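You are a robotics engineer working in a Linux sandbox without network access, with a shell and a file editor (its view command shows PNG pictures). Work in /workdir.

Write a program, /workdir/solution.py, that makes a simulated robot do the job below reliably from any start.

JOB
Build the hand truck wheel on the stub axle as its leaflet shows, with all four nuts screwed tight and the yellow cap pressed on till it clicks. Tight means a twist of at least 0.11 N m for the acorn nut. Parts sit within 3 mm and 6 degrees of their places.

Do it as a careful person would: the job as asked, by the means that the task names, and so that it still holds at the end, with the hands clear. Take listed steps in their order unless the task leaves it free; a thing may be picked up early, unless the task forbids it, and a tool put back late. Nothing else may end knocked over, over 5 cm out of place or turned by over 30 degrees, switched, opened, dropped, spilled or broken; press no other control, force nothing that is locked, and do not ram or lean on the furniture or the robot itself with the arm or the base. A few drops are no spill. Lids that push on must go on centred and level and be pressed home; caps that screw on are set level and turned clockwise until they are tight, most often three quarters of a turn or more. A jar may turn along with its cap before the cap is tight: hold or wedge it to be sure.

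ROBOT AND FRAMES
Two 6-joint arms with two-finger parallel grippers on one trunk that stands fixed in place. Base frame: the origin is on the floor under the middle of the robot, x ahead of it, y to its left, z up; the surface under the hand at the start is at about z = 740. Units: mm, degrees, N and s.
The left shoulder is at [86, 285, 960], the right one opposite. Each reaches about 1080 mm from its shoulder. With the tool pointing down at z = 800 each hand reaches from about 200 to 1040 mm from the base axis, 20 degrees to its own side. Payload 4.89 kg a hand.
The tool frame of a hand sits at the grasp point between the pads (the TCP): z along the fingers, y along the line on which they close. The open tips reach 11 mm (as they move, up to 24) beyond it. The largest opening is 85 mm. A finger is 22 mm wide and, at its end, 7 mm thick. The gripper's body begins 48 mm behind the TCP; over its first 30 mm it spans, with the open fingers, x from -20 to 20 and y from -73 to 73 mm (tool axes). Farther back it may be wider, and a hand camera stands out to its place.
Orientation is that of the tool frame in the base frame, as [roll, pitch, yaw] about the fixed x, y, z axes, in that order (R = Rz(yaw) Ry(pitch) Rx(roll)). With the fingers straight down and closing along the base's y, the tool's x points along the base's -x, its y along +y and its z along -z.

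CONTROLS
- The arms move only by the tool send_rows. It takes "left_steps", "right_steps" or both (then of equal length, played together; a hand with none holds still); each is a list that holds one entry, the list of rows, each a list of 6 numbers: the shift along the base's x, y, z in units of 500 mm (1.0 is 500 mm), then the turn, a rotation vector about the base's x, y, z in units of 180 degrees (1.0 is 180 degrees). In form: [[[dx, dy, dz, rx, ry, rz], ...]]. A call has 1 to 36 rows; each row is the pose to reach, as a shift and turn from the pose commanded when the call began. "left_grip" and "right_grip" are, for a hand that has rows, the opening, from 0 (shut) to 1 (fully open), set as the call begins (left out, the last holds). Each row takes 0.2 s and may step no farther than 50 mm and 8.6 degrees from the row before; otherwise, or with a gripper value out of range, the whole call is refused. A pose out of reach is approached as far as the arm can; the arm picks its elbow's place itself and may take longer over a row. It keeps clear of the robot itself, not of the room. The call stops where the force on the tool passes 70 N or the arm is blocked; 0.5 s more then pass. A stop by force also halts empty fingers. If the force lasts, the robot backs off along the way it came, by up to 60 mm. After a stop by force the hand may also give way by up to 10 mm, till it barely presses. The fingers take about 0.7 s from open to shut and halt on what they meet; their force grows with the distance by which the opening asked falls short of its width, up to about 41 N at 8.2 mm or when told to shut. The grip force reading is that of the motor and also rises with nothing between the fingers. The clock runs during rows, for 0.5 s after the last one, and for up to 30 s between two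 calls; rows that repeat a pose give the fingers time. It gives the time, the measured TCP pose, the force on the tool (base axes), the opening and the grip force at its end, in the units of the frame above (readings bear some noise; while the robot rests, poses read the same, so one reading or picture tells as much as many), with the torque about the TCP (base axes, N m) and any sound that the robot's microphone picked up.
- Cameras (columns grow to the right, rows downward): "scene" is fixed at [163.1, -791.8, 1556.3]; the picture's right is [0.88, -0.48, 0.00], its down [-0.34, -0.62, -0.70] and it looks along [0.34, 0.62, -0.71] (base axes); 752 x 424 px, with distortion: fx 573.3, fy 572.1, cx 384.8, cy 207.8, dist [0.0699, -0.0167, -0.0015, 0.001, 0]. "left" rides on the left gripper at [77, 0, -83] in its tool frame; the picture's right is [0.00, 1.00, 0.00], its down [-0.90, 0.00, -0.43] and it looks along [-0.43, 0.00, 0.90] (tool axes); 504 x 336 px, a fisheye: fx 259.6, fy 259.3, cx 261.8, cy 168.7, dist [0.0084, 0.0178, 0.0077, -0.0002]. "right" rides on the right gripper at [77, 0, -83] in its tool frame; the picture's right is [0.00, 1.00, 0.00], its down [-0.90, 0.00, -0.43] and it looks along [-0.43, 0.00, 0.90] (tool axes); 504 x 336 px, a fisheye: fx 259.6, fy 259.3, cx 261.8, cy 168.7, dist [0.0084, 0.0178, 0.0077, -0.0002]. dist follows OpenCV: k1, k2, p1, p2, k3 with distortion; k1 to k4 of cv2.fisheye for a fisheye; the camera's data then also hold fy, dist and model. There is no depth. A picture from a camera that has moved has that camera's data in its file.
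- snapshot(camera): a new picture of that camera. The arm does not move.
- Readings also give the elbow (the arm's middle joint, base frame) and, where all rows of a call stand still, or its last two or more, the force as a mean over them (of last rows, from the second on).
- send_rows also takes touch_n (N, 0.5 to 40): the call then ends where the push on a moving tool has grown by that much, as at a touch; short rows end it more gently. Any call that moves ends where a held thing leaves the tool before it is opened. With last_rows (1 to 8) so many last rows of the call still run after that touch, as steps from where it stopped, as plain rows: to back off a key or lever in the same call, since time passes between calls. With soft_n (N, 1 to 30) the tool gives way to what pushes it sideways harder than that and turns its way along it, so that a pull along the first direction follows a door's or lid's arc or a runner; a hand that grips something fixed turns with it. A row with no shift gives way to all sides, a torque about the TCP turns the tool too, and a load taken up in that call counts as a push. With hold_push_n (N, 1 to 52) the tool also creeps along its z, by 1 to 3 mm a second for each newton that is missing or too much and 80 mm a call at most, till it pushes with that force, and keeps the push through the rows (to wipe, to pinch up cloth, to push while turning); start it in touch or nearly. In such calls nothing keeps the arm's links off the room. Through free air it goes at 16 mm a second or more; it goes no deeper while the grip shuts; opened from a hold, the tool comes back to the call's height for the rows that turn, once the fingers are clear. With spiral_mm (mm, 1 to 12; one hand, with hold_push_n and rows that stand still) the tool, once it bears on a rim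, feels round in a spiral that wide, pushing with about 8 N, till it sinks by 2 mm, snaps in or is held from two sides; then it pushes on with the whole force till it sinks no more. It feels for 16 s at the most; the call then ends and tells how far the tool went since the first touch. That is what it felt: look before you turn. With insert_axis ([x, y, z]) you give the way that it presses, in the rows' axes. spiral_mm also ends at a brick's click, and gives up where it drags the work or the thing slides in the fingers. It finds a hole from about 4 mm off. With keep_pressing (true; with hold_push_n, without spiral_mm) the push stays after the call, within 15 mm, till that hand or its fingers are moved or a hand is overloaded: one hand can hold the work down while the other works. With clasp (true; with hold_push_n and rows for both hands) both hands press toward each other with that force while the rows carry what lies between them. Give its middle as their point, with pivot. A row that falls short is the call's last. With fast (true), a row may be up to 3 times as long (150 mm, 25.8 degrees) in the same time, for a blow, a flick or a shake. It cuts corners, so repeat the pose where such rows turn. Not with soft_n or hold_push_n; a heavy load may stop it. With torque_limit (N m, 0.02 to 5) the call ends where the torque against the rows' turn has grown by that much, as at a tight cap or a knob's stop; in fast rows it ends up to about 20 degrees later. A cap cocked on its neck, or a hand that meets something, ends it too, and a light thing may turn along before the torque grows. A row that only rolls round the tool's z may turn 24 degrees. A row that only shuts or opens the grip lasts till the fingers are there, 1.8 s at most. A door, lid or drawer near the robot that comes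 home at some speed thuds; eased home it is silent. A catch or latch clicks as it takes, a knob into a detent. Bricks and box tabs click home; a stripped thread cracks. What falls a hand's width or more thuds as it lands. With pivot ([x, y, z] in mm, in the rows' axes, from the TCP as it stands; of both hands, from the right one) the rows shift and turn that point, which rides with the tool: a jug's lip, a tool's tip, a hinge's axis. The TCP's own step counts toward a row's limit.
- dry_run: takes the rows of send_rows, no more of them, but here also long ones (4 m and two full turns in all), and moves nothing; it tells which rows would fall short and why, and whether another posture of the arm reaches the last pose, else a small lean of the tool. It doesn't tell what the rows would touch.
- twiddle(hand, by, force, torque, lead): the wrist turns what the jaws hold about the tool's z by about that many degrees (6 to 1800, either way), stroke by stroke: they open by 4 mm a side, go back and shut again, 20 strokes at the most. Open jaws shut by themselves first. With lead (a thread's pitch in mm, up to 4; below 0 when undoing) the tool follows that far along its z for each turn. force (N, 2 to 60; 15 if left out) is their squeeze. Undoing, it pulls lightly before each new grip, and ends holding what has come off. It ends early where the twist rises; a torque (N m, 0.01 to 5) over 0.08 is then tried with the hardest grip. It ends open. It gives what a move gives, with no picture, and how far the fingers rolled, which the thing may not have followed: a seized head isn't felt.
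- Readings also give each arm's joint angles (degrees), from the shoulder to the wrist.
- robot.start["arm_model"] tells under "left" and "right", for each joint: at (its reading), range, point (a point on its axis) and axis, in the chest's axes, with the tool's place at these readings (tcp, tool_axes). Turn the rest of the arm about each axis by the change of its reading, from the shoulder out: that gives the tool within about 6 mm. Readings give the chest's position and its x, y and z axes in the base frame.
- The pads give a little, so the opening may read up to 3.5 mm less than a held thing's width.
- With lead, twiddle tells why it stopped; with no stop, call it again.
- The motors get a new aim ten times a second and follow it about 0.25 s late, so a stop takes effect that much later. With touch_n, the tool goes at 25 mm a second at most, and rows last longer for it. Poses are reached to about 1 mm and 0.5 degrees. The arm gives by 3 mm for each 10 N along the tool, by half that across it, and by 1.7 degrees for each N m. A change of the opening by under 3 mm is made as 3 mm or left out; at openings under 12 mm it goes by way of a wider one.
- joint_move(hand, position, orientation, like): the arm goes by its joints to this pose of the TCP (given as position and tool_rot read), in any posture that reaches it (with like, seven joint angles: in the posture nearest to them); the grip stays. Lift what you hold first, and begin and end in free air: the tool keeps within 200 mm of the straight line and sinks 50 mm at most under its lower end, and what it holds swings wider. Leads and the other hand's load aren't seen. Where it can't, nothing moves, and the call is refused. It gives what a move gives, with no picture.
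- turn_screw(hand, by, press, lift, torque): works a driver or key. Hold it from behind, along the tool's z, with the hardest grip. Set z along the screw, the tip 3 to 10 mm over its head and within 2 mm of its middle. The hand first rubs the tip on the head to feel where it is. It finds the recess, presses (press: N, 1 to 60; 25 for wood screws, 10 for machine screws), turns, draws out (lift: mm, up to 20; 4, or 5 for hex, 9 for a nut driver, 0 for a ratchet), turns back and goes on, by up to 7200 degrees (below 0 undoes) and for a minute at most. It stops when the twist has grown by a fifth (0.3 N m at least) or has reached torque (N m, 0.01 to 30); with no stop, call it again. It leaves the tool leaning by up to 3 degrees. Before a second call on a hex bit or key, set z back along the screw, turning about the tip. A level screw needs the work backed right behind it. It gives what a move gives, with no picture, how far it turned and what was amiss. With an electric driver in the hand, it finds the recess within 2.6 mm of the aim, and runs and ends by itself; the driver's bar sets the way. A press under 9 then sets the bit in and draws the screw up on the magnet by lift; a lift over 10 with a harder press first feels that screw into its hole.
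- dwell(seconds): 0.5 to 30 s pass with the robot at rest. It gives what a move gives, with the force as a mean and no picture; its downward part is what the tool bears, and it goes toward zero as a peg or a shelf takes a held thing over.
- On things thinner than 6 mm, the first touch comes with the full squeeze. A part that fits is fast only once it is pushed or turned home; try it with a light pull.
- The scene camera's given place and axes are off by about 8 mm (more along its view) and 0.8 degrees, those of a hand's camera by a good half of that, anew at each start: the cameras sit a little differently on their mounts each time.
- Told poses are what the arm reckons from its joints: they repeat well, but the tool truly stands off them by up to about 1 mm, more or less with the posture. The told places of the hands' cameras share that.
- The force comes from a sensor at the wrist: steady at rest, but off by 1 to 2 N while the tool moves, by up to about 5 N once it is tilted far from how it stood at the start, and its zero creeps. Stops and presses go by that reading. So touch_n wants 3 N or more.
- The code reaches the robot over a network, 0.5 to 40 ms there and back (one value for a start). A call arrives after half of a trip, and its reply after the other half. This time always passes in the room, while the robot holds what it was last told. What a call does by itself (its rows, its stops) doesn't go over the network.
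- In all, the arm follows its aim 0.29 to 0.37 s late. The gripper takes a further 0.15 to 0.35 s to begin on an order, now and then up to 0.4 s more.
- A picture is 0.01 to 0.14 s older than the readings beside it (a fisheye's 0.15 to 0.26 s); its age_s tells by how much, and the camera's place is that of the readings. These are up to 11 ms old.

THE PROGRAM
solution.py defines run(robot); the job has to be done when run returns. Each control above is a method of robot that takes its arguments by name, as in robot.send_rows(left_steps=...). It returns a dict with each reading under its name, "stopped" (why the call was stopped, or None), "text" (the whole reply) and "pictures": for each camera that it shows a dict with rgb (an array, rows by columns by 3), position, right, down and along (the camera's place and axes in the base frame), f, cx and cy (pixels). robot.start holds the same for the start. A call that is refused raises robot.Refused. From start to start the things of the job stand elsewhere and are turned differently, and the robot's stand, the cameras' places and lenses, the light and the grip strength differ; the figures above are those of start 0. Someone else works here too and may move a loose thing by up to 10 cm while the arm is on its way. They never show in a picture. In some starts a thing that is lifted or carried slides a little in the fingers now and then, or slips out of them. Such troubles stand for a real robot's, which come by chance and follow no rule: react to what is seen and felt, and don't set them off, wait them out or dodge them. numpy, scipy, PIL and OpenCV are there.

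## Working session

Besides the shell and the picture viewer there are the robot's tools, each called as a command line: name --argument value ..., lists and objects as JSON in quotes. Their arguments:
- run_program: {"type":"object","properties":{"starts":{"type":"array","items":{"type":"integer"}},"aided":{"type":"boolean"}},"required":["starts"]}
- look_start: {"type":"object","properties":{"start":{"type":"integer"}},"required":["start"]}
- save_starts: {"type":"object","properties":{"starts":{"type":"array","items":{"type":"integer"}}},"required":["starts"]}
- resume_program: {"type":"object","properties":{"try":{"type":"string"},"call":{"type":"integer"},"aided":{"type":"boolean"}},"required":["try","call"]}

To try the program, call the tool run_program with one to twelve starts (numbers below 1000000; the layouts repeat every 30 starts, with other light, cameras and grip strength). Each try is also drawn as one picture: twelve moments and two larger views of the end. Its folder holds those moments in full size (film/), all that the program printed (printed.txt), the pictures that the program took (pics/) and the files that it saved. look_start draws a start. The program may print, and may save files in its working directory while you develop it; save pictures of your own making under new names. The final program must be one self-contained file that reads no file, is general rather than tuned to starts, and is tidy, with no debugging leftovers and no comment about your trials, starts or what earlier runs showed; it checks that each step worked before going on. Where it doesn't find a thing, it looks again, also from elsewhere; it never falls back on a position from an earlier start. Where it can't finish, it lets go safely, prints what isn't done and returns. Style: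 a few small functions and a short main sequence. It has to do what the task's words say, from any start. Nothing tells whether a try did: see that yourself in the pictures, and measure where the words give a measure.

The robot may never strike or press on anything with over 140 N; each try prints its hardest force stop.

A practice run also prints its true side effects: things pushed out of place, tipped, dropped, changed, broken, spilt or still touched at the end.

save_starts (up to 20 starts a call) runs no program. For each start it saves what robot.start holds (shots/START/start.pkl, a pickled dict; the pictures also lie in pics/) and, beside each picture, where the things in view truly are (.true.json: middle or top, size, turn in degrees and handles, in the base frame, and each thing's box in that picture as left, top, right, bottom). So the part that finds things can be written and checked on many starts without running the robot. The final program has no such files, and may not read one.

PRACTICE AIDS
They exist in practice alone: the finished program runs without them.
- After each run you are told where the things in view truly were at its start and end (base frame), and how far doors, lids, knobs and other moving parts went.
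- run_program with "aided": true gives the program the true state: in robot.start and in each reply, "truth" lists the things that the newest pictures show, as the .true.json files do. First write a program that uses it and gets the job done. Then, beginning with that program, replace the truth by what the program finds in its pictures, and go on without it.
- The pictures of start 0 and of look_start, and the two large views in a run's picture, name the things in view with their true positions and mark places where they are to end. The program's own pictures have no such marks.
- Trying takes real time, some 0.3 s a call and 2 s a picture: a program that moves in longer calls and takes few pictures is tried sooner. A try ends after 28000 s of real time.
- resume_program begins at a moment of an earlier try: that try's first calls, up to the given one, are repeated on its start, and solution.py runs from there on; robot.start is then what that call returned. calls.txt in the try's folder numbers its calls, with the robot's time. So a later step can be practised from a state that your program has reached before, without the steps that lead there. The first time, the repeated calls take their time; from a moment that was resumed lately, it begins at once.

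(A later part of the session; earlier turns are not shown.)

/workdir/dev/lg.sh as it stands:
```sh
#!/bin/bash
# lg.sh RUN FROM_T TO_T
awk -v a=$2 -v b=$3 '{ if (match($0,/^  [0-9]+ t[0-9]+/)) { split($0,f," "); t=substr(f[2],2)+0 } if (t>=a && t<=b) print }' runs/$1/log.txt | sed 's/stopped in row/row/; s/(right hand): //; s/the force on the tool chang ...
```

run_program --starts '[67,68,70,71,72,73,74,75,76,77,81,84]' --aided true

```text
start 67: the program ran to its end; ended at 556 s after 376 calls; force stops 0; side effects: none; picture: runs/044_start67/film.png
truly, at the start (base frame, mm): axle collar middle [761.0, 27.0, 748.0], turned 93.0 degrees; axle washer middle [780.0, -328.0, 755.0], turned -90.0 degrees; ball bearing middle [501.0, -220.0, 745.0], turned 19.0 degrees; wheel hub middle [609.0, -350.0, 766.0], turned -75.0 degrees; spacer sleeve middle [778.0, -232.0, 752.0], turned -137.0 degrees; ball bearing middle [725.0, -444.0, 745.0], turned 166.0 degrees; foam tire middle [846.0, 286.0, 766.0], turned 143.0 degrees; rim plate middle [676.0, -622.0, 746.0], turned 145.0 degrees; axle washer middle [780.0, -392.0, 755.0], turned -90.0 degrees; acorn nut middle [472.0, -154.0, 747.0], turned 151.0 degrees; acorn nut middle [726.0, 72.0, 747.0], turned -131.0 degrees; acorn nut middle [482.0, 214.0, 747.0], turned 40.0 degrees; acorn nut middle [611.0, 198.0, 747.0], turned 155.0 degrees; axle cap middle [694.0, -54.0, 751.0], turned 28.0 degrees; wheel leaflet middle [919.0, -157.0, 873.0], turned -88.0 degrees
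truly, at the end (base frame, mm): wheel hub middle [615.0, -151.0, 799.0], turned -93.0 degrees; ball bearing middle [615.0, -150.0, 813.0], turned 177.0 degrees; foam tire middle [614.0, -151.0, 795.0], turned 166.0 degrees; rim plate middle [614.0, -151.0, 813.0], turned 176.0 degrees; axle washer middle [780.0, -392.0, 755.0], turned -90.0 degrees; acorn nut middle [429.0, -75.0, 752.0], turned -179.0 degrees; acorn nut middle [726.0, 72.0, 747.0], turned -131.0 degrees; acorn nut middle [482.0, 214.0, 747.0], turned 40.0 degrees; acorn nut middle [611.0, 198.0, 747.0], turned 155.0 degrees; axle cap middle [754.0, 1.0, 751.0], turned 28.0 degrees
[147] the bearing slipped out of the fingers
[375] the tire slipped out of the fingers
[436] DROP tire r32 -> [([-4.0, 33.0, 71.0], 36)]
[508] DROP rim r64 -> [([7.0, -63.0, 89.0], 6)]
[556] Not done: nut, nut, nut, nut, washer, cap

start 68: the program ran to its end; ended at 485 s after 327 calls; force stops 0; side effects: none; picture: runs/044_start68/film.png
truly, at the start (base frame, mm): axle collar middle [849.0, -296.0, 748.0], turned 112.0 degrees; axle washer middle [730.0, -178.0, 755.0], turned -90.0 degrees; ball bearing middle [655.0, -57.0, 745.0], turned 105.0 degrees; wheel hub middle [393.0, -40.0, 766.0], turned -90.0 degrees; spacer sleeve middle [643.0, -116.0, 752.0], turned 164.0 degrees; ball bearing middle [654.0, -190.0, 745.0], turned 178.0 degrees; foam tire middle [584.0, 239.0, 766.0], turned 83.0 degrees; rim plate middle [637.0, -425.0, 746.0], turned 10.0 degrees; axle washer middle [725.0, -249.0, 755.0], turned -86.0 degrees; acorn nut middle [464.0, 99.0, 747.0], turned 170.0 degrees; acorn nut middle [294.0, 319.0, 747.0], turned 46.0 degrees; acorn nut middle [673.0, 410.0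, 747.0], turned 160.0 degrees; acorn nut middle [768.0, 256.0, 747.0], turned -170.0 degrees; axle cap middle [833.0, -431.0, 751.0], turned 113.0 degrees; wheel leaflet middle [882.0, -1.0, 873.0], turned -93.0 degrees
truly, at the end (base frame, mm): axle collar middle [565.0, 0.0, 762.0], turned 161.0 degrees; axle washer middle [730.0, -178.0, 755.0], turned -90.0 degrees; ball bearing middle [565.0, 0.0, 778.0], turned 74.0 degrees; wheel hub middle [565.0, 1.0, 799.0], turned -93.0 degrees; spacer sleeve middle [565.0, 0.0, 796.0], turned 153.0 degrees; ball bearing middle [565.0, 0.0, 813.0], turned -155.0 degrees; foam tire middle [565.0, 0.0, 795.0], turned 42.0 degrees; rim plate middle [565.0, 1.0, 813.0], turned 87.0 degrees; axle washer middle [565.0, 0.0, 771.0], turned -42.0 degrees; acorn nut middle [429.0, 150.0, 747.0], turned -62.0 degrees; acorn nut middle [294.0, 319.0, 747.0], turned 46.0 degrees; acorn nut middle [673.0, 410.0, 747.0], turned 160.0 degrees; acorn nut middle [768.0, 256.0, 747.0], turned -170.0 degrees; axle cap middle [833.0, -431.0, 751.0], turned 113.0 degrees
[211] DROP hub r51 -> [([-197.0, -43.0, 26.0], 180)]
[397] DROP tire r35 -> [([1.0, -0.0, 55.0], 0)]
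[431] DROP rim r30 -> [([7.0, -33.0, 97.0], 12)]
[485] Not done: nut, nut, nut, nut, washer, cap

start 70: the program ran to its end; ended at 433 s after 295 calls; force stops 0; side effects: none; picture: runs/044_start70/film.png
truly, at the start (base frame, mm): axle collar middle [651.0, -307.0, 748.0], turned -173.0 degrees; axle washer middle [827.0, -279.0, 755.0], turned -94.0 degrees; ball bearing middle [833.0, -71.0, 745.0], turned 39.0 degrees; wheel hub middle [523.0, -240.0, 766.0], turned 94.0 degrees; spacer sleeve middle [762.0, -151.0, 752.0], turned 159.0 degrees; ball bearing middle [752.0, -272.0, 745.0], turned -73.0 degrees; foam tire middle [516.0, 118.0, 766.0], turned -81.0 degrees; rim plate middle [496.0, -475.0, 746.0], turned 101.0 degrees; axle washer middle [830.0, -342.0, 755.0], turned -90.0 degrees; acorn nut middle [725.0, 207.0, 747.0], turned -46.0 degrees; acorn nut middle [729.0, 268.0, 747.0], turned -155.0 degrees; acorn nut middle [536.0, 276.0, 747.0], turned -63.0 degrees; acorn nut middle [696.0, 328.0, 747.0], turned 97.0 degrees; axle cap middle [952.0, -356.0, 751.0], turned 35.0 degrees
truly, at the end (base frame, mm): axle collar middle [665.0, -100.0, 762.0], turned -174.0 degrees; axle washer middle [665.0, -100.0, 771.0], turned -119.0 degrees; ball bearing middle [665.0, -100.0, 778.0], turned 76.0 degrees; wheel hub middle [665.0, -100.0, 799.0], turned 119.0 degrees; spacer sleeve middle [665.0, -100.0, 796.0], turned -171.0 degrees; ball bearing middle [669.0, -100.0, 837.0], turned -97.0 degrees; foam tire middle [665.0, -99.0, 795.0], turned -56.0 degrees; rim plate middle [665.0, -100.0, 816.0], turned -151.0 degrees; axle washer middle [830.0, -342.0, 755.0], turned -90.0 degrees; acorn nut middle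 [725.0, 207.0, 747.0], turned -46.0 degrees; acorn nut middle [729.0, 268.0, 747.0], turned -155.0 degrees; acorn nut middle [536.0, 276.0, 747.0], turned -63.0 degrees; acorn nut middle [696.0, 328.0, 747.0], turned 97.0 degrees; axle cap middle [952.0, -356.0, 751.0], turned 35.0 degrees
[198] DROP hub r57 -> [([-83.0, -13.0, 32.0], 5)]
[325] DROP tire r59 -> [([-14.0, 4.0, 75.0], 21)]
[389] the rim slipped out of the fingers
[433] Not done: nut, nut, nut, nut, washer, cap

start 71: the program ran to its end; ended at 454 s after 318 calls; force stops 0; side effects: none; picture: runs/044_start71/film.png
truly, at the start (base frame, mm): axle collar middle [701.0, -180.0, 748.0], turned -31.0 degrees; axle washer middle [780.0, -328.0, 755.0], turned -90.0 degrees; ball bearing middle [860.0, -432.0, 745.0], turned -171.0 degrees; wheel hub middle [507.0, -300.0, 766.0], turned 122.0 degrees; spacer sleeve middle [825.0, -484.0, 752.0], turned -32.0 degrees; ball bearing middle [762.0, -185.0, 745.0], turned 54.0 degrees; foam tire middle [478.0, 42.0, 766.0], turned -147.0 degrees; rim plate middle [532.0, -530.0, 746.0], turned -136.0 degrees; axle washer middle [780.0, -392.0, 755.0], turned -90.0 degrees; acorn nut middle [729.0, 296.0, 747.0], turned -34.0 degrees; acorn nut middle [788.0, 24.0, 747.0], turned -127.0 degrees; acorn nut middle [774.0, -90.0, 747.0], turned 26.0 degrees; acorn nut middle [723.0, 247.0, 747.0], turned 141.0 degrees; axle cap middle [884.0, -488.0, 751.0], turned 140.0 degrees; wheel leaflet middle [949.0, -133.0, 873.0], turned -89.0 degrees
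truly, at the end (base frame, mm): axle collar middle [615.0, -150.0, 762.0], turned -17.0 degrees; axle washer middle [615.0, -150.0, 771.0], turned -105.0 degrees; ball bearing middle [615.0, -150.0, 813.0], turned 176.0 degrees; wheel hub middle [616.0, -150.0, 799.0], turned -175.0 degrees; spacer sleeve middle [615.0, -150.0, 796.0], turned 64.0 degrees; ball bearing middle [615.0, -150.0, 778.0], turned 56.0 degrees; foam tire middle [615.0, -150.0, 795.0], turned 153.0 degrees; rim plate middle [615.0, -150.0, 813.0], turned -85.0 degrees; axle washer middle [780.0, -392.0, 755.0], turned -90.0 degrees; acorn nut middle [729.0, 296.0, 747.0], turned -34.0 degrees; acorn nut middle [788.0, 24.0, 747.0], turned -127.0 degrees; acorn nut middle [655.0, 50.0, 752.0], turned -148.0 degrees; acorn nut middle [723.0, 247.0, 747.0], turned 141.0 degrees; axle cap middle [884.0, -488.0, 751.0], turned 140.0 degrees; filter cover middle [590.0, 760.0, 773.0], turned -90.0 degrees
[204] the hub slipped out of the fingers
[258] the fingers missed the sleeve
[346] DROP tire r119 -> [([-70.0, 63.0, 70.0], 34)]
[410] the rim slipped out of the fingers
[454] Not done: nut, nut, nut, nut, washer, cap

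start 72: the program ran to its end; ended at 538 s after 380 calls; force stops 0; side effects: none; picture: runs/044_start72/film.png
truly, at the start (base frame, mm): axle collar middle [400.0, -212.0, 748.0], turned -178.0 degrees; axle washer middle [727.0, -376.0, 755.0], turned -94.0 degrees; ball bearing middle [693.0, -170.0, 745.0], turned 114.0 degrees; wheel hub middle [588.0, -401.0, 766.0], turned 141.0 degrees; spacer sleeve middle [313.0, -347.0, 752.0], turned 2.0 degrees; ball bearing middle [711.0, -622.0, 745.0], turned -139.0 degrees; foam tire middle [405.0, 41.0, 766.0], turned 125.0 degrees; rim plate middle [472.0, -612.0, 746.0], turned 10.0 degrees; axle washer middle [728.0, -447.0, 755.0], turned -84.0 degrees; acorn nut middle [329.0, 280.0, 747.0], turned -151.0 degrees; acorn nut middle [597.0, 272.0, 747.0], turned -151.0 degrees; acorn nut middle [685.0, -29.0, 747.0], turned 36.0 degrees; acorn nut middle [768.0, 108.0, 747.0], turned 13.0 degrees; axle cap middle [439.0, -292.0, 751.0], turned -1.0 degrees; wheel leaflet middle [872.0, -266.0, 873.0], turned -88.0 degrees
truly, at the end (base frame, mm): axle collar middle [565.0, -200.0, 762.0], turned -150.0 degrees; axle washer middle [565.0, -200.0, 771.0], turned -112.0 degrees; ball bearing middle [565.0, -200.0, 778.0], turned -104.0 degrees; wheel hub middle [565.0, -200.0, 799.0], turned 90.0 degrees; spacer sleeve middle [565.0, -200.0, 796.0], turned -12.0 degrees; ball bearing middle [565.0, -200.0, 813.0], turned -97.0 degrees; foam tire middle [565.0, -200.0, 795.0], turned 57.0 degrees; rim plate middle [565.0, -200.0, 813.0], turned 179.0 degrees; axle washer middle [728.0, -447.0, 755.0], turned -84.0 degrees; acorn nut middle [329.0, 280.0, 747.0], turned -151.0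 degrees; acorn nut middle [597.0, 272.0, 747.0], turned -151.0 degrees; acorn nut middle [685.0, -29.0, 747.0], turned 36.0 degrees; acorn nut middle [768.0, 108.0, 747.0], turned 13.0 degrees; axle cap middle [456.0, -375.0, 751.0], turned -1.0 degrees; filter cover middle [540.0, 710.0, 773.0], turned -90.0 degrees
[134] the bearing slipped out of the fingers
[225] DROP hub r28 -> [([27.0, -282.0, 26.0], 180)]
[433] DROP tire r80 -> [([-36.0, 60.0, 74.0], 38)]
[495] the rim slipped out of the fingers
[538] Not done: nut, nut, nut, nut, washer, cap

start 73: the program ran to its end; ended at 2116 s after 1683 calls; force stops 0; side effects: none; picture: runs/044_start73/film.png
truly, at the start (base frame, mm): axle collar middle [453.0, -417.0, 748.0], turned -102.0 degrees; axle washer middle [730.0, -328.0, 755.0], turned -90.0 degrees; ball bearing middle [385.0, -351.0, 745.0], turned -70.0 degrees; wheel hub middle [382.0, -230.0, 766.0], turned 17.0 degrees; spacer sleeve middle [555.0, -296.0, 752.0], turned -88.0 degrees; ball bearing middle [747.0, -577.0, 745.0], turned 36.0 degrees; foam tire middle [561.0, 26.0, 766.0], turned 143.0 degrees; rim plate middle [438.0, -572.0, 746.0], turned 9.0 degrees; axle washer middle [730.0, -392.0, 755.0], turned -90.0 degrees; acorn nut middle [582.0, 280.0, 747.0], turned -83.0 degrees; acorn nut middle [787.0, 186.0, 747.0], turned -177.0 degrees; acorn nut middle [504.0, 197.0, 747.0], turned 161.0 degrees; acorn nut middle [685.0, 351.0, 747.0], turned -36.0 degrees; axle cap middle [890.0, -370.0, 751.0], turned 43.0 degrees; wheel leaflet middle [848.0, -75.0, 873.0], turned -90.0 degrees
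truly, at the end (base frame, mm): wheel hub middle [565.0, -150.0, 799.0], turned 6.0 degrees; ball bearing middle [565.0, -150.0, 813.0], turned 70.0 degrees; foam tire middle [565.0, -150.0, 795.0], turned 120.0 degrees; rim plate middle [555.0, -184.0, 837.0], turned 86.0 degrees; axle washer middle [730.0, -392.0, 755.0], turned -90.0 degrees; acorn nut middle [582.0, 280.0, 747.0], turned -83.0 degrees; acorn nut middle [787.0, 186.0, 747.0], turned -177.0 degrees; acorn nut middle [504.0, 197.0, 747.0], turned 161.0 degrees; acorn nut middle [685.0, 351.0, 747.0], turned -36.0 degrees; axle cap middle [890.0, -370.0, 751.0], turned 43.0 degrees; filter cover middle [540.0, 760.0, 773.0], turned -90.0 degrees
[248] DROP tire r47 -> [([0.0, -0.0, 55.0], 0)]
[280] DROP rim r31 -> [([-10.0, -34.0, 97.0], 12)]
[347] no rim found
[416] no rim found
[949] the rim is not in its place
[1429] the rim is not in its place
[2116] Not done: rim, nut, nut, nut, nut, washer, cap

start 74: the program ran to its end; ended at 447 s after 305 calls; force stops 0; side effects: none; picture: runs/044_start74/film.png
truly, at the start (base frame, mm): axle collar middle [314.0, -98.0, 748.0], turned -120.0 degrees; axle washer middle [728.0, -172.0, 755.0], turned -93.0 degrees; ball bearing middle [737.0, -101.0, 745.0], turned 55.0 degrees; wheel hub middle [534.0, -207.0, 766.0], turned -85.0 degrees; spacer sleeve middle [685.0, 99.0, 752.0], turned 147.0 degrees; ball bearing middle [660.0, -203.0, 745.0], turned -92.0 degrees; foam tire middle [396.0, 179.0, 766.0], turned -10.0 degrees; rim plate middle [672.0, -431.0, 746.0], turned -7.0 degrees; axle washer middle [730.0, -242.0, 755.0], turned -90.0 degrees; acorn nut middle [577.0, 120.0, 747.0], turned 2.0 degrees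; acorn nut middle [721.0, 310.0, 747.0], turned 87.0 degrees; acorn nut middle [560.0, 481.0, 747.0], turned -175.0 degrees; acorn nut middle [561.0, 431.0, 747.0], turned -35.0 degrees; axle cap middle [832.0, -270.0, 751.0], turned -103.0 degrees; wheel leaflet middle [906.0, 15.0, 873.0], turned -90.0 degrees
truly, at the end (base frame, mm): axle collar middle [565.0, 0.0, 762.0], turned -113.0 degrees; axle washer middle [565.0, 0.0, 771.0], turned -48.0 degrees; ball bearing middle [565.0, 0.0, 778.0], turned 24.0 degrees; wheel hub middle [565.0, 1.0, 799.0], turned -86.0 degrees; spacer sleeve middle [565.0, 0.0, 796.0], turned 113.0 degrees; ball bearing middle [565.0, 0.0, 813.0], turned -41.0 degrees; foam tire middle [566.0, 1.0, 795.0], turned -57.0 degrees; rim plate middle [565.0, 1.0, 813.0], turned 95.0 degrees; axle washer middle [730.0, -242.0, 755.0], turned -90.0 degrees; acorn nut middle [580.0, 199.0, 747.0], turned 2.0 degrees; acorn nut middle [721.0, 310.0, 747.0], turned 87.0 degrees; acorn nut middle [560.0, 481.0, 747.0], turned -175.0 degrees; acorn nut middle [561.0, 431.0, 747.0], turned -35.0 degrees; axle cap middle [832.0, -270.0, 751.0], turned -103.0 degrees
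[212] DROP hub r78 -> [([-15.0, -96.0, 32.0], 5)]
[325] DROP tire r109 -> [([-76.0, 93.0, 66.0], 31)]
[391] DROP rim r63 -> [([15.0, -61.0, 89.0], 6)]
[447] Not done: nut, nut, nut, nut, washer, cap

start 75: the program ran to its end; ended at 591 s after 384 calls; force stops 0; side effects: none; picture: runs/044_start75/film.png
truly, at the start (base frame, mm): axle collar middle [870.0, -475.0, 748.0], turned -68.0 degrees; axle washer middle [730.0, -328.0, 755.0], turned -90.0 degrees; ball bearing middle [636.0, -254.0, 745.0], turned -15.0 degrees; wheel hub middle [375.0, -318.0, 766.0], turned 41.0 degrees; spacer sleeve middle [711.0, -175.0, 752.0], turned -36.0 degrees; ball bearing middle [574.0, -370.0, 745.0], turned -82.0 degrees; foam tire middle [582.0, 131.0, 766.0], turned -101.0 degrees; rim plate middle [476.0, -551.0, 746.0], turned -114.0 degrees; axle washer middle [730.0, -392.0, 755.0], turned -90.0 degrees; acorn nut middle [844.0, 189.0, 747.0], turned -109.0 degrees; acorn nut middle [706.0, 354.0, 747.0], turned -169.0 degrees; acorn nut middle [369.0, 19.0, 747.0], turned 8.0 degrees; acorn nut middle [560.0, 328.0, 747.0], turned 173.0 degrees; axle cap middle [561.0, -301.0, 751.0], turned 36.0 degrees
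truly, at the end (base frame, mm): axle washer middle [746.0, -332.0, 749.0], turned -102.0 degrees; ball bearing middle [565.0, -150.0, 778.0], turned -15.0 degrees; wheel hub middle [565.0, -150.0, 799.0], turned 80.0 degrees; spacer sleeve middle [565.0, -150.0, 796.0], turned -28.0 degrees; ball bearing middle [565.0, -150.0, 813.0], turned -48.0 degrees; foam tire middle [565.0, -149.0, 795.0], turned -131.0 degrees; rim plate middle [564.0, -150.0, 813.0], turned -10.0 degrees; axle washer middle [565.0, -149.0, 771.0], turned -68.0 degrees; acorn nut middle [844.0, 189.0, 747.0], turned -109.0 degrees; acorn nut middle [706.0, 354.0, 747.0], turned -169.0 degrees; acorn nut middle [369.0, 19.0, 747.0], turned 8.0 degrees; acorn nut middle [560.0, 328.0, 747.0], turned 173.0 degrees; axle cap middle [487.0, -412.0, 751.0], turned 69.0 degrees
[111] the fingers missed the washer
[221] DROP hub r28 -> [([-65.0, -51.0, 33.0], 6)]
[334] the tire slipped out of the fingers
[396] DROP rim r95 -> [([-38.0, -195.0, 6.0], 180)]
[444] the fingers missed the rim
[486] the upturned rim slipped out of the fingers
[591] Not done: nut, nut, nut, nut, washer, cap

start 76: the program ran to its end; ended at 364 s after 251 calls; force stops 0; side effects: none; picture: runs/044_start76/film.png
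truly, at the start (base frame, mm): axle collar middle [820.0, -442.0, 748.0], turned -157.0 degrees; axle washer middle [726.0, -322.0, 755.0], turned -94.0 degrees; ball bearing middle [597.0, -566.0, 745.0], turned -169.0 degrees; wheel hub middle [387.0, -157.0, 766.0], turned 25.0 degrees; spacer sleeve middle [641.0, -292.0, 752.0], turned -25.0 degrees; ball bearing middle [825.0, -529.0, 745.0], turned -177.0 degrees; foam tire middle [504.0, 85.0, 766.0], turned -132.0 degrees; rim plate middle [573.0, -451.0, 746.0], turned -167.0 degrees; axle washer middle [730.0, -392.0, 755.0], turned -90.0 degrees; acorn nut middle [821.0, 168.0, 747.0], turned -22.0 degrees; acorn nut middle [731.0, -74.0, 747.0], turned 175.0 degrees; acorn nut middle [533.0, 296.0, 747.0], turned -26.0 degrees; acorn nut middle [715.0, 167.0, 747.0], turned -149.0 degrees; axle cap middle [719.0, -490.0, 751.0], turned -108.0 degrees
truly, at the end (base frame, mm): axle collar middle [565.0, -150.0, 762.0], turned -125.0 degrees; axle washer middle [565.0, -150.0, 771.0], turned -50.0 degrees; ball bearing middle [565.0, -150.0, 778.0], turned -166.0 degrees; wheel hub middle [566.0, -150.0, 799.0], turned 2.0 degrees; spacer sleeve middle [565.0, -150.0, 796.0], turned 23.0 degrees; ball bearing middle [565.0, -150.0, 813.0], turned -178.0 degrees; foam tire middle [565.0, -149.0, 795.0], turned -40.0 degrees; rim plate middle [566.0, -150.0, 813.0], turned -178.0 degrees; axle washer middle [730.0, -392.0, 755.0], turned -90.0 degrees; acorn nut middle [821.0, 168.0, 747.0], turned -22.0 degrees; acorn nut middle [731.0, -74.0, 747.0], turned 175.0 degrees; acorn nut middle [533.0, 296.0, 747.0], turned -26.0 degrees; acorn nut middle [715.0, 167.0, 747.0], turned -149.0 degrees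; axle cap middle [719.0, -490.0, 751.0], turned -108.0 degrees; filter cover middle [540.0, 760.0, 773.0], turned -90.0 degrees
[280] DROP tire r54 -> [([-3.0, 31.0, 71.0], 35)]
[364] Not done: nut, nut, nut, nut, washer, cap

start 77: the program ran to its end; ended at 454 s after 329 calls; force stops 0; side effects: none; picture: runs/044_start77/film.png
truly, at the start (base frame, mm): axle collar middle [875.0, -113.0, 748.0], turned -7.0 degrees; axle washer middle [880.0, -278.0, 755.0], turned -90.0 degrees; ball bearing middle [695.0, -409.0, 745.0], turned -128.0 degrees; wheel hub middle [563.0, -125.0, 766.0], turned 16.0 degrees; spacer sleeve middle [771.0, -244.0, 752.0], turned -94.0 degrees; ball bearing middle [815.0, -396.0, 745.0], turned 70.0 degrees; foam tire middle [685.0, 150.0, 766.0], turned -20.0 degrees; rim plate middle [584.0, -430.0, 746.0], turned 94.0 degrees; axle washer middle [879.0, -335.0, 755.0], turned -89.0 degrees; acorn nut middle [911.0, 131.0, 747.0], turned -89.0 degrees; acorn nut middle [982.0, 176.0, 747.0], turned 125.0 degrees; acorn nut middle [864.0, -43.0, 747.0], turned -27.0 degrees; acorn nut middle [761.0, 400.0, 747.0], turned 30.0 degrees; axle cap middle [1018.0, -401.0, 751.0], turned 126.0 degrees
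truly, at the end (base frame, mm): axle washer middle [880.0, -278.0, 755.0], turned -90.0 degrees; wheel hub middle [715.0, -100.0, 799.0], turned -8.0 degrees; ball bearing middle [715.0, -100.0, 813.0], turned 111.0 degrees; foam tire middle [714.0, -100.0, 795.0], turned -87.0 degrees; rim plate middle [700.0, -132.0, 837.0], turned 83.0 degrees; acorn nut middle [911.0, 131.0, 747.0], turned -89.0 degrees; acorn nut middle [982.0, 176.0, 747.0], turned 125.0 degrees; acorn nut middle [680.0, -300.0, 752.0], turned -150.0 degrees; acorn nut middle [761.0, 400.0, 747.0], turned 30.0 degrees; axle cap middle [1018.0, -401.0, 751.0], turned 126.0 degrees
[301] DROP tire r97 -> [([-4.0, 87.0, 71.0], 36)]
[367] DROP rim r30 -> [([-14.0, -32.0, 97.0], 12)]
[438] no rim found
[454] Not done: nut, nut, nut, nut, washer, cap

start 81: the program ran to its end; ended at 1924 s after 1257 calls; force stops 0; side effects: none; picture: runs/044_start81/film.png
truly, at the start (base frame, mm): axle collar middle [573.0, -167.0, 748.0], turned -80.0 degrees; axle washer middle [830.0, -178.0, 755.0], turned -90.0 degrees; ball bearing middle [556.0, -112.0, 745.0], turned -70.0 degrees; wheel hub middle [497.0, 16.0, 766.0], turned -136.0 degrees; spacer sleeve middle [766.0, -28.0, 752.0], turned 136.0 degrees; ball bearing middle [686.0, -523.0, 745.0], turned 135.0 degrees; foam tire middle [651.0, 254.0, 766.0], turned 22.0 degrees; rim plate middle [626.0, -330.0, 746.0], turned 63.0 degrees; axle washer middle [827.0, -243.0, 755.0], turned -91.0 degrees; acorn nut middle [810.0, 268.0, 747.0], turned -177.0 degrees; acorn nut middle [463.0, 354.0, 747.0], turned 135.0 degrees; acorn nut middle [669.0, 95.0, 747.0], turned 177.0 degrees; acorn nut middle [837.0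, 195.0, 747.0], turned -30.0 degrees; axle cap middle [811.0, -426.0, 751.0], turned 121.0 degrees
truly, at the end (base frame, mm): axle collar middle [665.0, 1.0, 762.0], turned -77.0 degrees; axle washer middle [665.0, 0.0, 771.0], turned -22.0 degrees; ball bearing middle [665.0, 0.0, 778.0], turned -73.0 degrees; wheel hub middle [587.0, 5.0, 787.0], turned -159.0 degrees; spacer sleeve middle [766.0, -28.0, 752.0], turned 136.0 degrees; ball bearing middle [686.0, -523.0, 745.0], turned 135.0 degrees; foam tire middle [651.0, 254.0, 766.0], turned 22.0 degrees; rim plate middle [626.0, -330.0, 746.0], turned 63.0 degrees; axle washer middle [827.0, -243.0, 755.0], turned -91.0 degrees; acorn nut middle [810.0, 268.0, 747.0], turned -177.0 degrees; acorn nut middle [463.0, 354.0, 747.0], turned 135.0 degrees; acorn nut middle [505.0, 125.0, 747.0], turned -180.0 degrees; acorn nut middle [837.0, 195.0, 747.0], turned -30.0 degrees; axle cap middle [811.0, -426.0, 751.0], turned 121.0 degrees
[223] DROP hub r72 -> [([-77.0, 4.0, 47.0], 22)]
[279] no hub found
[337] no hub found
[1924] Not done: hub, sleeve, bearing, tire, rim, nut, nut, nut, nut, washer, cap

start 84: the program ran to its end; ended at 446 s after 312 calls; force stops 0; side effects: none; picture: runs/044_start84/film.png
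truly, at the start (base frame, mm): axle collar middle [455.0, -167.0, 748.0], turned -128.0 degrees; axle washer middle [730.0, -378.0, 755.0], turned -90.0 degrees; ball bearing middle [657.0, -527.0, 745.0], turned -111.0 degrees; wheel hub middle [523.0, -446.0, 766.0], turned -108.0 degrees; spacer sleeve middle [376.0, -285.0, 752.0], turned 166.0 degrees; ball bearing middle [704.0, -604.0, 745.0], turned -162.0 degrees; foam tire middle [572.0, 2.0, 766.0], turned -177.0 degrees; rim plate middle [473.0, -649.0, 746.0], turned 67.0 degrees; axle washer middle [721.0, -446.0, 753.0], turned -87.0 degrees; acorn nut middle [490.0, 219.0, 747.0], turned 173.0 degrees; acorn nut middle [539.0, 172.0, 747.0], turned 168.0 degrees; acorn nut middle [377.0, 166.0, 747.0], turned -33.0 degrees; acorn nut middle [738.0, 72.0, 747.0], turned -113.0 degrees; axle cap middle [678.0, -240.0, 751.0], turned 74.0 degrees; wheel leaflet middle [889.0, -200.0, 873.0], turned -90.0 degrees
truly, at the end (base frame, mm): axle collar middle [565.0, -200.0, 762.0], turned -125.0 degrees; axle washer middle [565.0, -200.0, 771.0], turned -113.0 degrees; ball bearing middle [565.0, -200.0, 778.0], turned -150.0 degrees; wheel hub middle [565.0, -200.0, 799.0], turned 2.0 degrees; spacer sleeve middle [565.0, -200.0, 796.0], turned 164.0 degrees; ball bearing middle [565.0, -200.0, 813.0], turned -167.0 degrees; foam tire middle [564.0, -200.0, 795.0], turned 94.0 degrees; rim plate middle [565.0, -200.0, 813.0], turned -178.0 degrees; axle washer middle [721.0, -446.0, 753.0], turned -87.0 degrees; acorn nut middle [490.0, 219.0, 747.0], turned 173.0 degrees; acorn nut middle [539.0, 172.0, 747.0], turned 168.0 degrees; acorn nut middle [377.0, 166.0, 747.0], turned -33.0 degrees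; acorn nut middle [738.0, 72.0, 747.0], turned -113.0 degrees; axle cap middle [656.0, -400.0, 751.0], turned 89.0 degrees; filter cover middle [540.0, 710.0, 773.0], turned -90.0 degrees
[199] the hub slipped out of the fingers
[312] DROP tire r42 -> [([11.0, 37.0, 70.0], 35)]
[344] the tire slipped out of the fingers
[407] the fingers missed the rim
[446] Not done: nut, nut, nut, nut, washer, cap
```

```bash
cd /workdir; bash dev/lg.sh 044_start70 236 440 210 | grep -v "travel [0-9]* *p\|look_at.spin" | cut -c1-210 | head -100
```

```text
  159 t240 r sink.lower 22 {'touch_n': 7} p[ 671.5 -100.   834.5] F[-0.3  0.  -1.8] Tz-0.01 gap40.5 q[16, 38, 85, 120, 89, -159] row 22 TOUCH  
  160 t242 r mount.grip 1 {'grip': 50} p[ 672.2 -100.9  834.4] F[-0.1  0.1  0.3] Tz0.01 gap50.0 q[16, 38, 85, 120, 89, -160]   
  163 t245 r travel 6 {'fast': True, 'grip': 85} p[ 666.4 -100.3  915. ] F[ 0.  -0.1 -0.5] Tz0.01 gap85.2 q[16, 31, 84, 115, 90, -164]   
 FIT height_over_seat #164 moved [-0.02  0.57 -0.89] turned [-0.29  0.24  4.81] len 1284 sharp 1.69 hub c[666.66 -99.95 798.61] tilt 0.4 yaw 4.8 dir -127 | err [ 0.66 -0.95 -0.39] true tilt 0 yaw 95.0
==== mount (Step(kind='sleeve', seat=44, entry=98, ledge=79, drive=0.0, stud=None),) call 164 t245 tire[523. 119.]0.96 rim[ 499. -475.]0.95 nut[695. 327.]0.96 cap[ 951. -359.]0.95 nut[727. 207.]0.93 nut[539. 27
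EXAMINE sleeve [ 764.58 -152.65  751.  ] 0.81 for sleeve
  166 t249 r travel 14 {'fast': True, 'grip': 85} p[ 765.3 -152.9  822.7] F[0.  0.2 0.8] Tz0.01 gap85.2 q[10, 45, 74, 119, 90, 10]   
 MEASURE #169 merit 36.1 clarity 1.72 sleeve c[ 762.84 -151.42  753.27] tilt 0.0 yaw -0.1 dir -180 | err [ 0.84 -0.42  1.27] true tilt 0 yaw 159.0
 MEASURE #169 merit 10.3 clarity 1.01 cap c[ 764.18 -150.23  751.09] tilt 89.9 yaw -38.1 dir -173 | err [-187.82  205.77    0.09] true tilt 0 yaw 35.0
 FIT recognise #169 moved [0.32 0.25 0.  ] turned [ 0.    0.   -0.09] len 518 sharp 1.67 sleeve c[ 763.16 -151.17  752.  ] tilt 0.0 yaw -0.2 dir -180 | err [ 1.16 -0.17  0.  ] true tilt 0 yaw 159.0
TAKE sleeve [ 763.16 -151.17  752.  ] aside=False
  172 t258 r travel 8 {'fast': True, 'grip': 42} p[ 763.3 -150.9  797.1] F[-0.3  0.3  0.2] Tz0.04 gap42.0 q[11, 47, 76, 122, 90, -140]   
  173 t260 r close_on.lower 7 {'touch_n': 6} p[ 763.3 -150.8  772.1] F[-0.1  0.1  0.3] Tz0.03 gap42.0 q[11, 49, 76, 125, 90, -139]   
  174 t262 r close_on.grip 1 {'grip': 0} p[ 763.3 -150.7  772.2] F[0.2 0.3 0.7] Tz0.04 gap22.8 q[11, 49, 76, 125, 90, -139]   
 FIT aim #177 moved [ 0.1  -0.07  1.6 ] turned [-0.04 -0.33 -0.  ] len 0 sharp 0 sleeve c[ 666.9  -100.56  866.88] tilt 0.3 yaw 179.7 dir 48 | err [ 1.9  -0.56  1.88] true tilt 0 yaw -171.0
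  178 t265 r aim 1  p[ 666.7 -100.8  883.7] F[ 0.   0.2 -0.2] Tz0.02 gap22.8 q[17, 33, 86, 118, 90, -164]   
  179 t269 r sink.lower 14 {'touch_n': 7} p[ 666.7 -100.4  842.4] F[-0.3  0.5  3.2] Tz0.01 gap22.8 q[17, 36, 88, 124, 90, -164]   
  180 t270 r mount.grip 1 {'grip': 32} p[ 666.7 -100.6  841.7] F[ 0.2 -0.4  1.7] Tz0.01 gap31.5 q[17, 36, 88, 124, 90, -164]   
  183 t273 r travel 5 {'fast': True, 'grip': 85} p[ 666.4 -100.5  867.9] F[ 0.3  0.2 -0.2] Tz-0.02 gap85.2 q[16, 34, 87, 121, 90, -164]   
 FIT match #184 moved [-0.11  0.5   0.  ] turned [ 0.    0.   -0.01] len 279 sharp 1.62 (([ 666.47, -100.16,  773.  ]), (4.8), ([666.0, -99.0, 799.0], 5.0))
 WHEEL #184 True [ 666.47 -100.16  740.  ] yaw 4.8 ([666.0, -99.0, 799.0], 5.0)
 FIT height_over_seat #184 moved [-0.38  0.1   1.18] turned [ 0.01 -0.8   0.  ] len 258 sharp 1.94 sleeve c[ 666.04 -100.55  797.18] tilt 0.8 yaw 4.8 dir 0 | err [ 1.04 -0.55  1.18] true tilt 0 yaw -168.0
==== mount (Step(kind='bearing', seat=68, entry=98, ledge=79, drive=0.0, stud=None),) call 184 t273 tire[523. 119.]0.96 rim[ 499. -475.]0.95 nut[695. 327.]0.96 cap[ 951. -359.]0.95 nut[727. 207.]0.93 nut[539. 2
EXAMINE bearing [ 754.58 -272.65  751.  ] 0.66 for bearing
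  186 t277 r travel 12 {'fast': True, 'grip': 85} p[ 754.5 -273.1  828.4] F[0.2 0.2 0.3] Tz0.0 gap85.2 q[1, 40, 84, 123, 90, -44]   
 MEASURE #189 merit 90.8 clarity 2.22 bearing c[ 752.92 -272.57  745.97] tilt 0.0 yaw -0.1 dir -180 | err [ 0.92 -0.57  0.97] true tilt 0 yaw -73.0
 FIT recognise #189 moved [-0.03  0.16  0.  ] turned [0.   0.   0.04] len 1439 sharp 2.22 bearing c[ 752.88 -272.41  745.5 ] tilt 0.0 yaw -0.0 dir -180 | err [ 0.88 -0.41  0.5 ] true tilt 0 yaw -73.0
TAKE bearing [ 752.88 -272.41  745.5 ] aside=False
  191 t282 r travel 5 {'fast': True, 'grip': 54} p[ 752.6 -272.2  791.6] F[-0.1  0.1  0. ] Tz0.01 gap54.0 q[1, 42, 86, 128, 90, -134]   
  192 t284 r close_on.lower 7 {'touch_n': 6} p[ 752.9 -272.4  766.7] F[0.2 0.1 0.8] Tz0.01 gap54.0 q[1, 44, 86, 130, 90, -134]   
  193 t286 r close_on.grip 1 {'grip': 0} p[ 752.8 -272.4  766.7] F[0.  0.3 0.6] Tz0.01 gap34.5 q[1, 44, 86, 130, 90, -134]   
 FIT aim #196 moved [0.36 0.34 0.47] turned [0.02 0.23 0.  ] len 0 sharp 0 bearing c[ 666.91 -100.05  858.62] tilt 0.4 yaw 94.9 dir 115 | err [ 0.91 -0.05  0.62] true tilt 0 yaw -106.0
  197 t290 r aim 1  p[ 665.6 -101.   879.3] F[ 0.1 -0.3 -0.2] Tz-0.01 gap34.0 q[17, 33, 87, 120, 90, -78]   
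  198 t294 r sink.lower 14 {'touch_n': 7} p[ 666.  -100.7  841.6] F[-0.8  2.9  1.6] Tz0.01 gap34.0 q[16, 36, 89, 125, 90, -78]   
  199 t295 r mount.grip 1 {'grip': 44} p[ 666.2 -100.8  840.7] F[0.  0.3 0.6] Tz0.02 gap44.0 q[16, 36, 89, 125, 90, -78]   
  202 t298 r travel 5 {'fast': True, 'grip': 85} p[ 667.1 -100.6  876.7] F[-0.4  0.1 -0.3] Tz-0.01 gap85.2 q[17, 33, 87, 120, 90, -78]   
 FIT match #203 moved [0.17 0.75 0.  ] turned [0.   0.   0.06] len 294 sharp 2.07 (([666.76, -99.9 , 773.  ]), (4.5), ([666.0, -99.0, 799.0], 5.0))
 WHEEL #203 True [666.76 -99.9  740.  ] yaw 4.5 ([666.0, -99.0, 799.0], 5.0)
 FIT height_over_seat #203 moved [0.12 0.74 3.56] turned [ 3.67 -0.01 -0.01] len 805 sharp 1.65 bearing c[ 666.7  -100.26  817.05] tilt 3.7 yaw 4.5 dir 90 | err [ 1.7  -1.26  4.05] true tilt 0 yaw -106.0
  205 t301 r travel 9 {'fast': True, 'grip': 25} p[ 666.6 -100.6  858.9] F[ 0.1 -0.1  0.6] Tz0.02 gap25.5 q[16, 34, 88, 122, 90, 12]   
  206 t303 r lower_to_site.lower 7 {'touch_n': 10} p[ 666.5 -100.8  842.2] F[-0.3 -0.2  1.7] Tz0.03 gap25.5 q[16, 36, 88, 124, 90, 12] row 7 TOUCH   
  209 t306 r travel 5 {'fast': True, 'grip': 85} p[ 666.5 -100.8  876.4] F[ 0.  -0.2 -0.4] Tz-0.02 gap84.8 q[16, 33, 87, 120, 90, 12]   
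 FIT match #210 moved [0.56 1.05 0.  ] turned [ 0.    0.   -0.13] len 295 sharp 2.30 (([667.14, -99.61, 773.  ]), (4.7), ([666.0, -99.0, 799.0], 5.0))
 WHEEL #210 True [667.14 -99.61 740.  ] yaw 4.7 ([666.0, -99.0, 799.0], 5.0)
 FIT height_over_seat #210 moved [0.71 0.82 2.62] turned [-0.25 -3.84  0.01] len 807 sharp 1.67 bearing c[666.92 -99.81 816.11] tilt 3.8 yaw 4.7 dir -4 | err [ 1.92 -0.81  3.11] true tilt 0 yaw -106.0
==== make_room () call 210 t306 tire[523. 119.]0.96 rim[ 499. -475.]0.95 nut[695. 327.]0.96 cap[ 951. -359.]0.95 nut[727. 207.]0.93 nut[539. 275.]0.92 nut[729. 265.]0.86 nut[711. 419.]0.20 collar[ 727. -105.]0.
==== mount (Step(kind='tire', seat=29, entry=66, ledge=68, drive=0.0, stud=None),) call 210 t306 tire[523. 119.]0.96 rim[ 499. -475.]0.95 nut[695. 327.]0.96 cap[ 951. -359.]0.95 nut[727. 207.]0.93 nut[539. 275.
EXAMINE tire [522.58 119.35 751.  ] 0.96 for tire
  212 t310 r travel 10 {'fast': True, 'grip': 85} p[522.3 119.  902.8] F[ 0.2 -0.4  0. ] Tz0.0 gap84.8 q[39, 35, 80, 115, 90, 39]   
 MEASURE #215 merit 73.3 clarity 1.81 tire c[517.77 117.   765.39] tilt 0.0 yaw 0.7 dir -180 | err [ 1.77 -1.   -0.61] true tilt 0 yaw -81.0
 MEASURE #215 merit 74.1 clarity 1.82 tire c[517.77 117.   765.34] tilt 0.0 yaw -5.6 dir -180 | err [ 1.77 -1.   -0.66] true tilt 0 yaw -81.0
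 FIT recognise #215 moved [-0.06 -0.04  0.  ] turned [ 0.    0.   -0.37] len 2359 sharp 1.79 tire c[517.72 116.96 766.  ] tilt 0.0 yaw -6.0 dir -180 | err [ 1.72 -1.04  0.  ] true tilt 0 yaw -81.0
TAKE tire [517.72 116.96 766.  ] aside=False
  217 t317 r travel 7 {'fast': True, 'grip': 72} p[442.7 105.2 818.7] F[0.1 0.  0.1] Tz-0.01 gap72.0 q[42, 34, 96, 130, 90, -57]   
  218 t319 r close_on.lower 7 {'touch_n': 6} p[442.6 105.3 792.8] F[0.1 0.2 0.5] Tz0.01 gap72.0 q[42, 36, 97, 133, 90, -57]   
  219 t321 r close_on.grip 1 {'grip': 0} p[442.9 105.7 792.9] F[0.9 0.4 0.5] Tz-0.06 gap47.2 q[42, 36, 97, 133, 90, -57]   
  222 t325 r go.travel 1 {'grip': 85} p[559.  -58.7 906.1] F[-0.2  0.3 -0.1] Tz0.0 gap85.2 q[23, 23, 98, 121, 90, -72]   
DROP tire [-32.62  48.91 112.94] [([-14.0, 4.0, 75.0], 21)]
!!! DROP tire r59 -> [([-14.0, 4.0, 75.0], 21)]
  225 t328 r recover.grip 1 {'grip': 57} p[559.  -58.7 906. ] F[0.1 0.3 0.2] Tz0.0 gap56.8 q[23, 23, 98, 121, 90, -72]   
  228 t332 r travel 7 {'fast': True, 'grip': 85} p[667.1 -99.6 935.5] F[-0.1  0.4 -0.1] Tz0.02 gap85.2 q[17, 30, 83, 113, 90, -78]   
 FIT match #229 moved [0.18 0.04 0.  ] turned [ 0.    0.   -0.05] len 192 sharp 1.75 (([ 666.76, -100.62,  773.  ]), (8.0), ([666.0, -100.0, 799.0], 8.0))
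 WHEEL #229 True [ 666.76 -100.62  740.  ] yaw 8.0 ([666.0, -100.0, 799.0], 8.0)
 FIT height_over_seat #229 moved [-0.28  0.92  4.06] turned [1.18 4.89 0.04] len 1199 sharp 0.79 tire c[ 668.7  -100.23  798.96] tilt 5.0 yaw 8.1 dir 166 | err [ 15.7   -3.23 -16.04] true tilt 21 yaw -78.0
  231 t335 r travel 6 {'fast': True, 'grip': 85} p[634.1 -51.7 929.9] F[0.2 0.4 0.4] Tz-0.01 gap85.2 q[21, 30, 84, 114, 90, -69]   
EXAMINE tire [ 659.96 -101.74  820.  ] 0.93 for tire
  237 t344 r travel 6 {'fast': True, 'grip': 85} p[ 660.5 -101.6  972. ] F[0.  0.7 0.5] Tz-0.01 gap85.2 q[17, 27, 81, 108, 90, -163]   
 MEASURE #240 merit 70.7 clarity 1.99 tire c[654.36 -97.78 814.94] tilt 21.2 yaw 120.6 dir -14 | err [ 1.36 -0.78 -0.06] true tilt 21 yaw -78.0
 MEASURE #240 merit 70.3 clarity 1.98 tire c[654.34 -97.8  814.92] tilt 21.1 yaw 119.5 dir -14 | err [ 1.34 -0.8  -0.08] true tilt 21 yaw -78.0
TAKE tire [654.36 -97.78 814.94] aside=False
  242 t353 r travel 11 {'fast': True, 'grip': 72} p[662.6 -21.3 865.1] F[0.1 0.5 0.3] Tz0.01 gap72.0 q[27, 36, 92, 144, 104, 39]   
  243 t355 r close_on.lower 7 {'touch_n': 6} p[662.6 -21.1 840.2] F[-0.4  0.   1. ] Tz0.07 gap72.0 q[27, 38, 93, 147, 104, 39]   
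  244 t357 r close_on.grip 1 {'grip': 0} p[662.6 -21.3 840.3] F[-0.1 -0.4  0.9] Tz0.09 gap46.8 q[27, 38, 93, 147, 104, 39]   
 FIT aim #247 moved [ 0.68  0.66 -0.46] turned [0.21 0.54 0.  ] len 0 sharp 0 tire c[667.95 -99.78 878.27] tilt 0.8 yaw 7.9 dir 159 | err [ 1.95 -0.78  0.27] true tilt 1 yaw -56.0
  248 t361 r aim 1  p[655.4 -25.8 907.6] F[ 0.7  0.3 -4.5] Tz0.02 gap46.8 q[23, 35, 79, 114, 91, 15]   
  249 t366 r sink.lower 23 {'touch_n': 7} p[654.9 -24.8 826.3] F[-0.5  1.3 -1.9] Tz0.01 gap46.8 q[23, 40, 83, 124, 91, 15]   
  250 t367 r mount.grip 1 {'grip': 56} p[654.8 -26.  826. ] F[-0.1  0.3  0.7] Tz0.01 gap56.8 q[23, 40, 84, 124, 90, 15]   
  253 t370 r travel 8 {'fast': True, 'grip': 85} p[ 666.5 -100.4  936.1] F[-0.3  0.5  0.3] Tz0.01 gap85.2 q[16, 30, 83, 113, 90, 8]   
 FIT match #254 moved [ 0.26 -0.11  0.  ] turned [0.   0.   0.03] len 195 sharp 2.33 (([ 666.85, -100.77,  773.  ]), (29.2), ([665.0, -100.0, 799.0], 29.0))
 WHEEL #254 True [ 666.85 -100.77  740.  ] yaw 29.2 ([665.0, -100.0, 799.0], 29.0)
 FIT height_over_seat #254 moved [-0.18  0.35  0.08] turned [0.26 1.88 0.01] len 1099 sharp 1.77 tire c[ 667.52 -100.53  795.07] tilt 1.9 yaw 29.2 dir 172 | err [ 2.52 -1.53  0.07] true tilt 0 yaw -56.0
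==== mount (Step(kind='rim', seat=67, entry=85, ledge=0.0, drive=0.0, stud=None),) call 254 t370 rim[ 499. -475.]0.95 nut[695. 327.]0.96 cap[ 951. -359.]0.95 nut[727. 207.]0.93 nut[539. 275.]0.92 nut[729. 265.]
EXAMINE rim [ 498.58 -474.65  751.  ] 0.95 for rim
  256 t374 r travel 13 {'fast': True, 'grip': 85} p[ 498.1 -475.1  868.6] F[-0.1  0.3  0.7] Tz0.01 gap85.2 q[-25, 5, 129, 134, 90, -25]   
 MEASURE #259 merit 77.2 clarity 1.74 rim c[ 497.82 -476.01  747.05] tilt 0.0 yaw 11.1 dir -180 | err [ 1.82 -1.01  1.05] true tilt 0 yaw 101.0
 MEASURE #259 merit 61.7 clarity 1.80 upturned rim c[ 497.82 -475.95  752.63] tilt 0.0 yaw 3.6 dir -180
 FIT recognise #259 moved [ 0.15 -0.17  0.  ] turned [0.   0.   0.01] len 3252 sharp 1.71 rim c[ 497.96 -476.18  746.  ] tilt 0.0 yaw 11.1 dir -180 | err [ 1.96 -1.18  0.  ] true tilt 0 yaw 101.0
TAKE rim [ 497.96 -476.18  746.  ] aside=False
  261 t383 r travel 6 {'fast': True, 'grip': 68} p[ 498.  -476.1  790.4] F[0.5 0.1 0.5] Tz0.01 gap67.2 q[-25, 16, 133, 149, 90, 54]   
  262 t385 r close_on.lower 7 {'touch_n': 6} p[ 498.4 -476.1  765.2] F[0.3 0.  0.5] Tz0.01 gap67.2 q[-25, 20, 134, 154, 90, 54]   
  263 t388 r close_on.grip 1 {'grip': 0} p[ 498.4 -476.1  765.2] F[ 0.3 -0.1  0.5] Tz0.02 gap48.5 q[-25, 20, 134, 154, 90, 54]   
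!!! the rim slipped out of the fingers
  266 t391 r recover.grip 1 {'grip': 58} p[ 521.5 -424.5  804.7] F[0.  0.  0.1] Tz0.02 gap58.8 q[-17, 16, 129, 145, 90, 58]   
  269 t395 r travel 8 {'fast': True, 'grip': 85} p[ 521.4 -424.9  929.6] F[ 0.   0.1 -0.4] Tz0.0 gap85.2 q[-18, 2, 121, 123, 90, 118]   
EXAMINE rim [ 499.31 -472.76  751.  ] 0.96 for rim
  274 t401 r travel 9 {'fast': True, 'grip': 85} p[ 499.6 -472.4  869. ] F[0.3 0.  0.3] Tz0.03 gap85.2 q[-25, 5, 129, 134, 90, 110]   
 MEASURE #277 merit 74.6 clarity 1.71 rim c[ 499.12 -474.87  746.67] tilt 0.0 yaw 11.8 dir -180 | err [ 1.12 -1.87  0.67] true tilt 0 yaw 102.0
 MEASURE #277 merit 58.5 clarity 1.75 upturned rim c[ 499.09 -474.85  752.29] tilt 0.0 yaw 21.1 dir -180
 FIT recognise #277 moved [-0.01 -0.14  0.  ] turned [0.   0.   0.02] len 3264 sharp 1.70 rim c[ 499.12 -475.    746.  ] tilt 0.0 yaw 11.8 dir -180 | err [ 1.12 -2.    0.  ] true tilt 0 yaw 102.0
TAKE rim [ 499.12 -475.    746.  ] aside=False
```

```bash
cd /workdir; bash dev/lg.sh 044_start77 360 460 260 | grep -v "travel\|look_at.spin" | head -60
```

```text
  255 t360 r close_on.lower 7 {'touch_n': 6} p[ 584.1 -429.4  765.1] F[-0.2  0.2 -0.7] Tz0.01 gap68.0 q[-16, 27, 120, 147, 90, -109]   
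  256 t362 r close_on.grip 1 {'grip': 0} p[ 584.  -429.3  765.2] F[ 0.4  0.  -0.5] Tz0.01 gap48.4 q[-16, 27, 120, 147, 90, -109]   
DROP rim [-12.08 -27.77 112.97] [([-14.0, -32.0, 97.0], 12)]
!!! DROP rim r30 -> [([-14.0, -32.0, 97.0], 12)]
  262 t370 r recover.grip 1 {'grip': 58} p[ 702.  -127.6  878.7] F[-0.2 -0.2 -0.4] Tz0.0 gap58.5 q[14, 36, 82, 118, 90, -69]   
 WHEEL #266 False [ 713.6  -100.29  740.  ] yaw -8.8 ([715.0, -100.0, 799.0], -8.0)
 FIT height_over_seat #266 moved [1.44 0.17 2.56] turned [ 1.37 -2.04 -3.68] len 1802 sharp 0.70 rim c[ 714.82 -100.26  815.56] tilt 2.5 yaw -12.6 dir 32 | err [ 14.82  31.74 -21.44] true tilt 12 yaw 83.0
!!! no rim found
 FIT match #321 moved [-0.41  0.25  0.  ] turned [ 0.    0.   -0.16] len 248 sharp 1.13 (([714.02, -99.64, 773.  ]), (-8.0), ([715.0, -100.0, 799.0], 82.0))
 WHEEL #321 True [714.02 -99.64 740.  ] yaw -8.0 ([715.0, -100.0, 799.0], -8.0)
 FIT height_over_seat #321 moved [-0.99 -0.5   1.82] turned [-1.13 -2.14 -2.51] len 1824 sharp 0.95 rim c[ 712.81 -100.02  814.82] tilt 2.4 yaw -10.5 dir -29 | err [ 12.81  31.98 -22.18] true tilt 12 yaw 83.0
  322 t445 r mount.grip 1 {'grip': 58} p[ 713.8 -100.6  907.6] F[-0.3 -0.1  0.3] Tz0.01 gap57.1 q[15, 37, 76, 112, 90, 24]   
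 FIT match #325 moved [-0.2  -0.21  0.  ] turned [0.   0.   0.13] len 248 sharp 1.51 (([ 714.23, -100.1 ,  773.  ]), (-8.4), ([715.0, -100.0, 799.0], 82.0))
 WHEEL #325 True [ 714.23 -100.1   740.  ] yaw -8.4 ([715.0, -100.0, 799.0], -8.0)
 FIT height_over_seat #325 moved [0.46 0.69 0.57] turned [-1.57 -0.78 -0.26] len 1797 sharp 0.98 rim c[714.61 -99.25 813.57] tilt 1.8 yaw -8.6 dir -64 | err [ 14.61  32.75 -23.43] true tilt 12 yaw 83.0
==== mount (Step(kind='nut', seat=69.5, entry=85, ledge=0.0, drive=7.5, stud=0),) call 325 t448 collar[946. -46.]0.28 nut[946.  24.]0.22 collar[757. -19.]0.78 collar[685. -13.]0.67 collar[ 775. -133.]0.24 rim[717. -99.]0.65 nut[760. 404.]0.97 cap[1016. -402.]0
==== <lambda> () call 325 t448 collar[946. -46.]0.28 nut[946.  24.]0.22 collar[757. -19.]0.78 collar[685. -13.]0.67 collar[ 775. -133.]0.24 rim[717. -99.]0.65 nut[760. 404.]0.97 cap[1016. -402.]0.95 nut[912. 132.]0.83 nut[980. 176.]0.82 washer[ 882. -278.]0.71
==== <lambda> () call 327 t452 collar[946. -46.]0.28 nut[946.  24.]0.22 collar[757. -19.]0.78 collar[685. -13.]0.67 collar[ 775. -133.]0.24 rim[717. -99.]0.65 nut[760. 404.]0.97 cap[1016. -402.]0.95 nut[912. 132.]0.83 nut[980. 176.]0.82 washer[ 882. -278.]0.71
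!!! Not done: nut, nut, nut, nut, washer, cap
```

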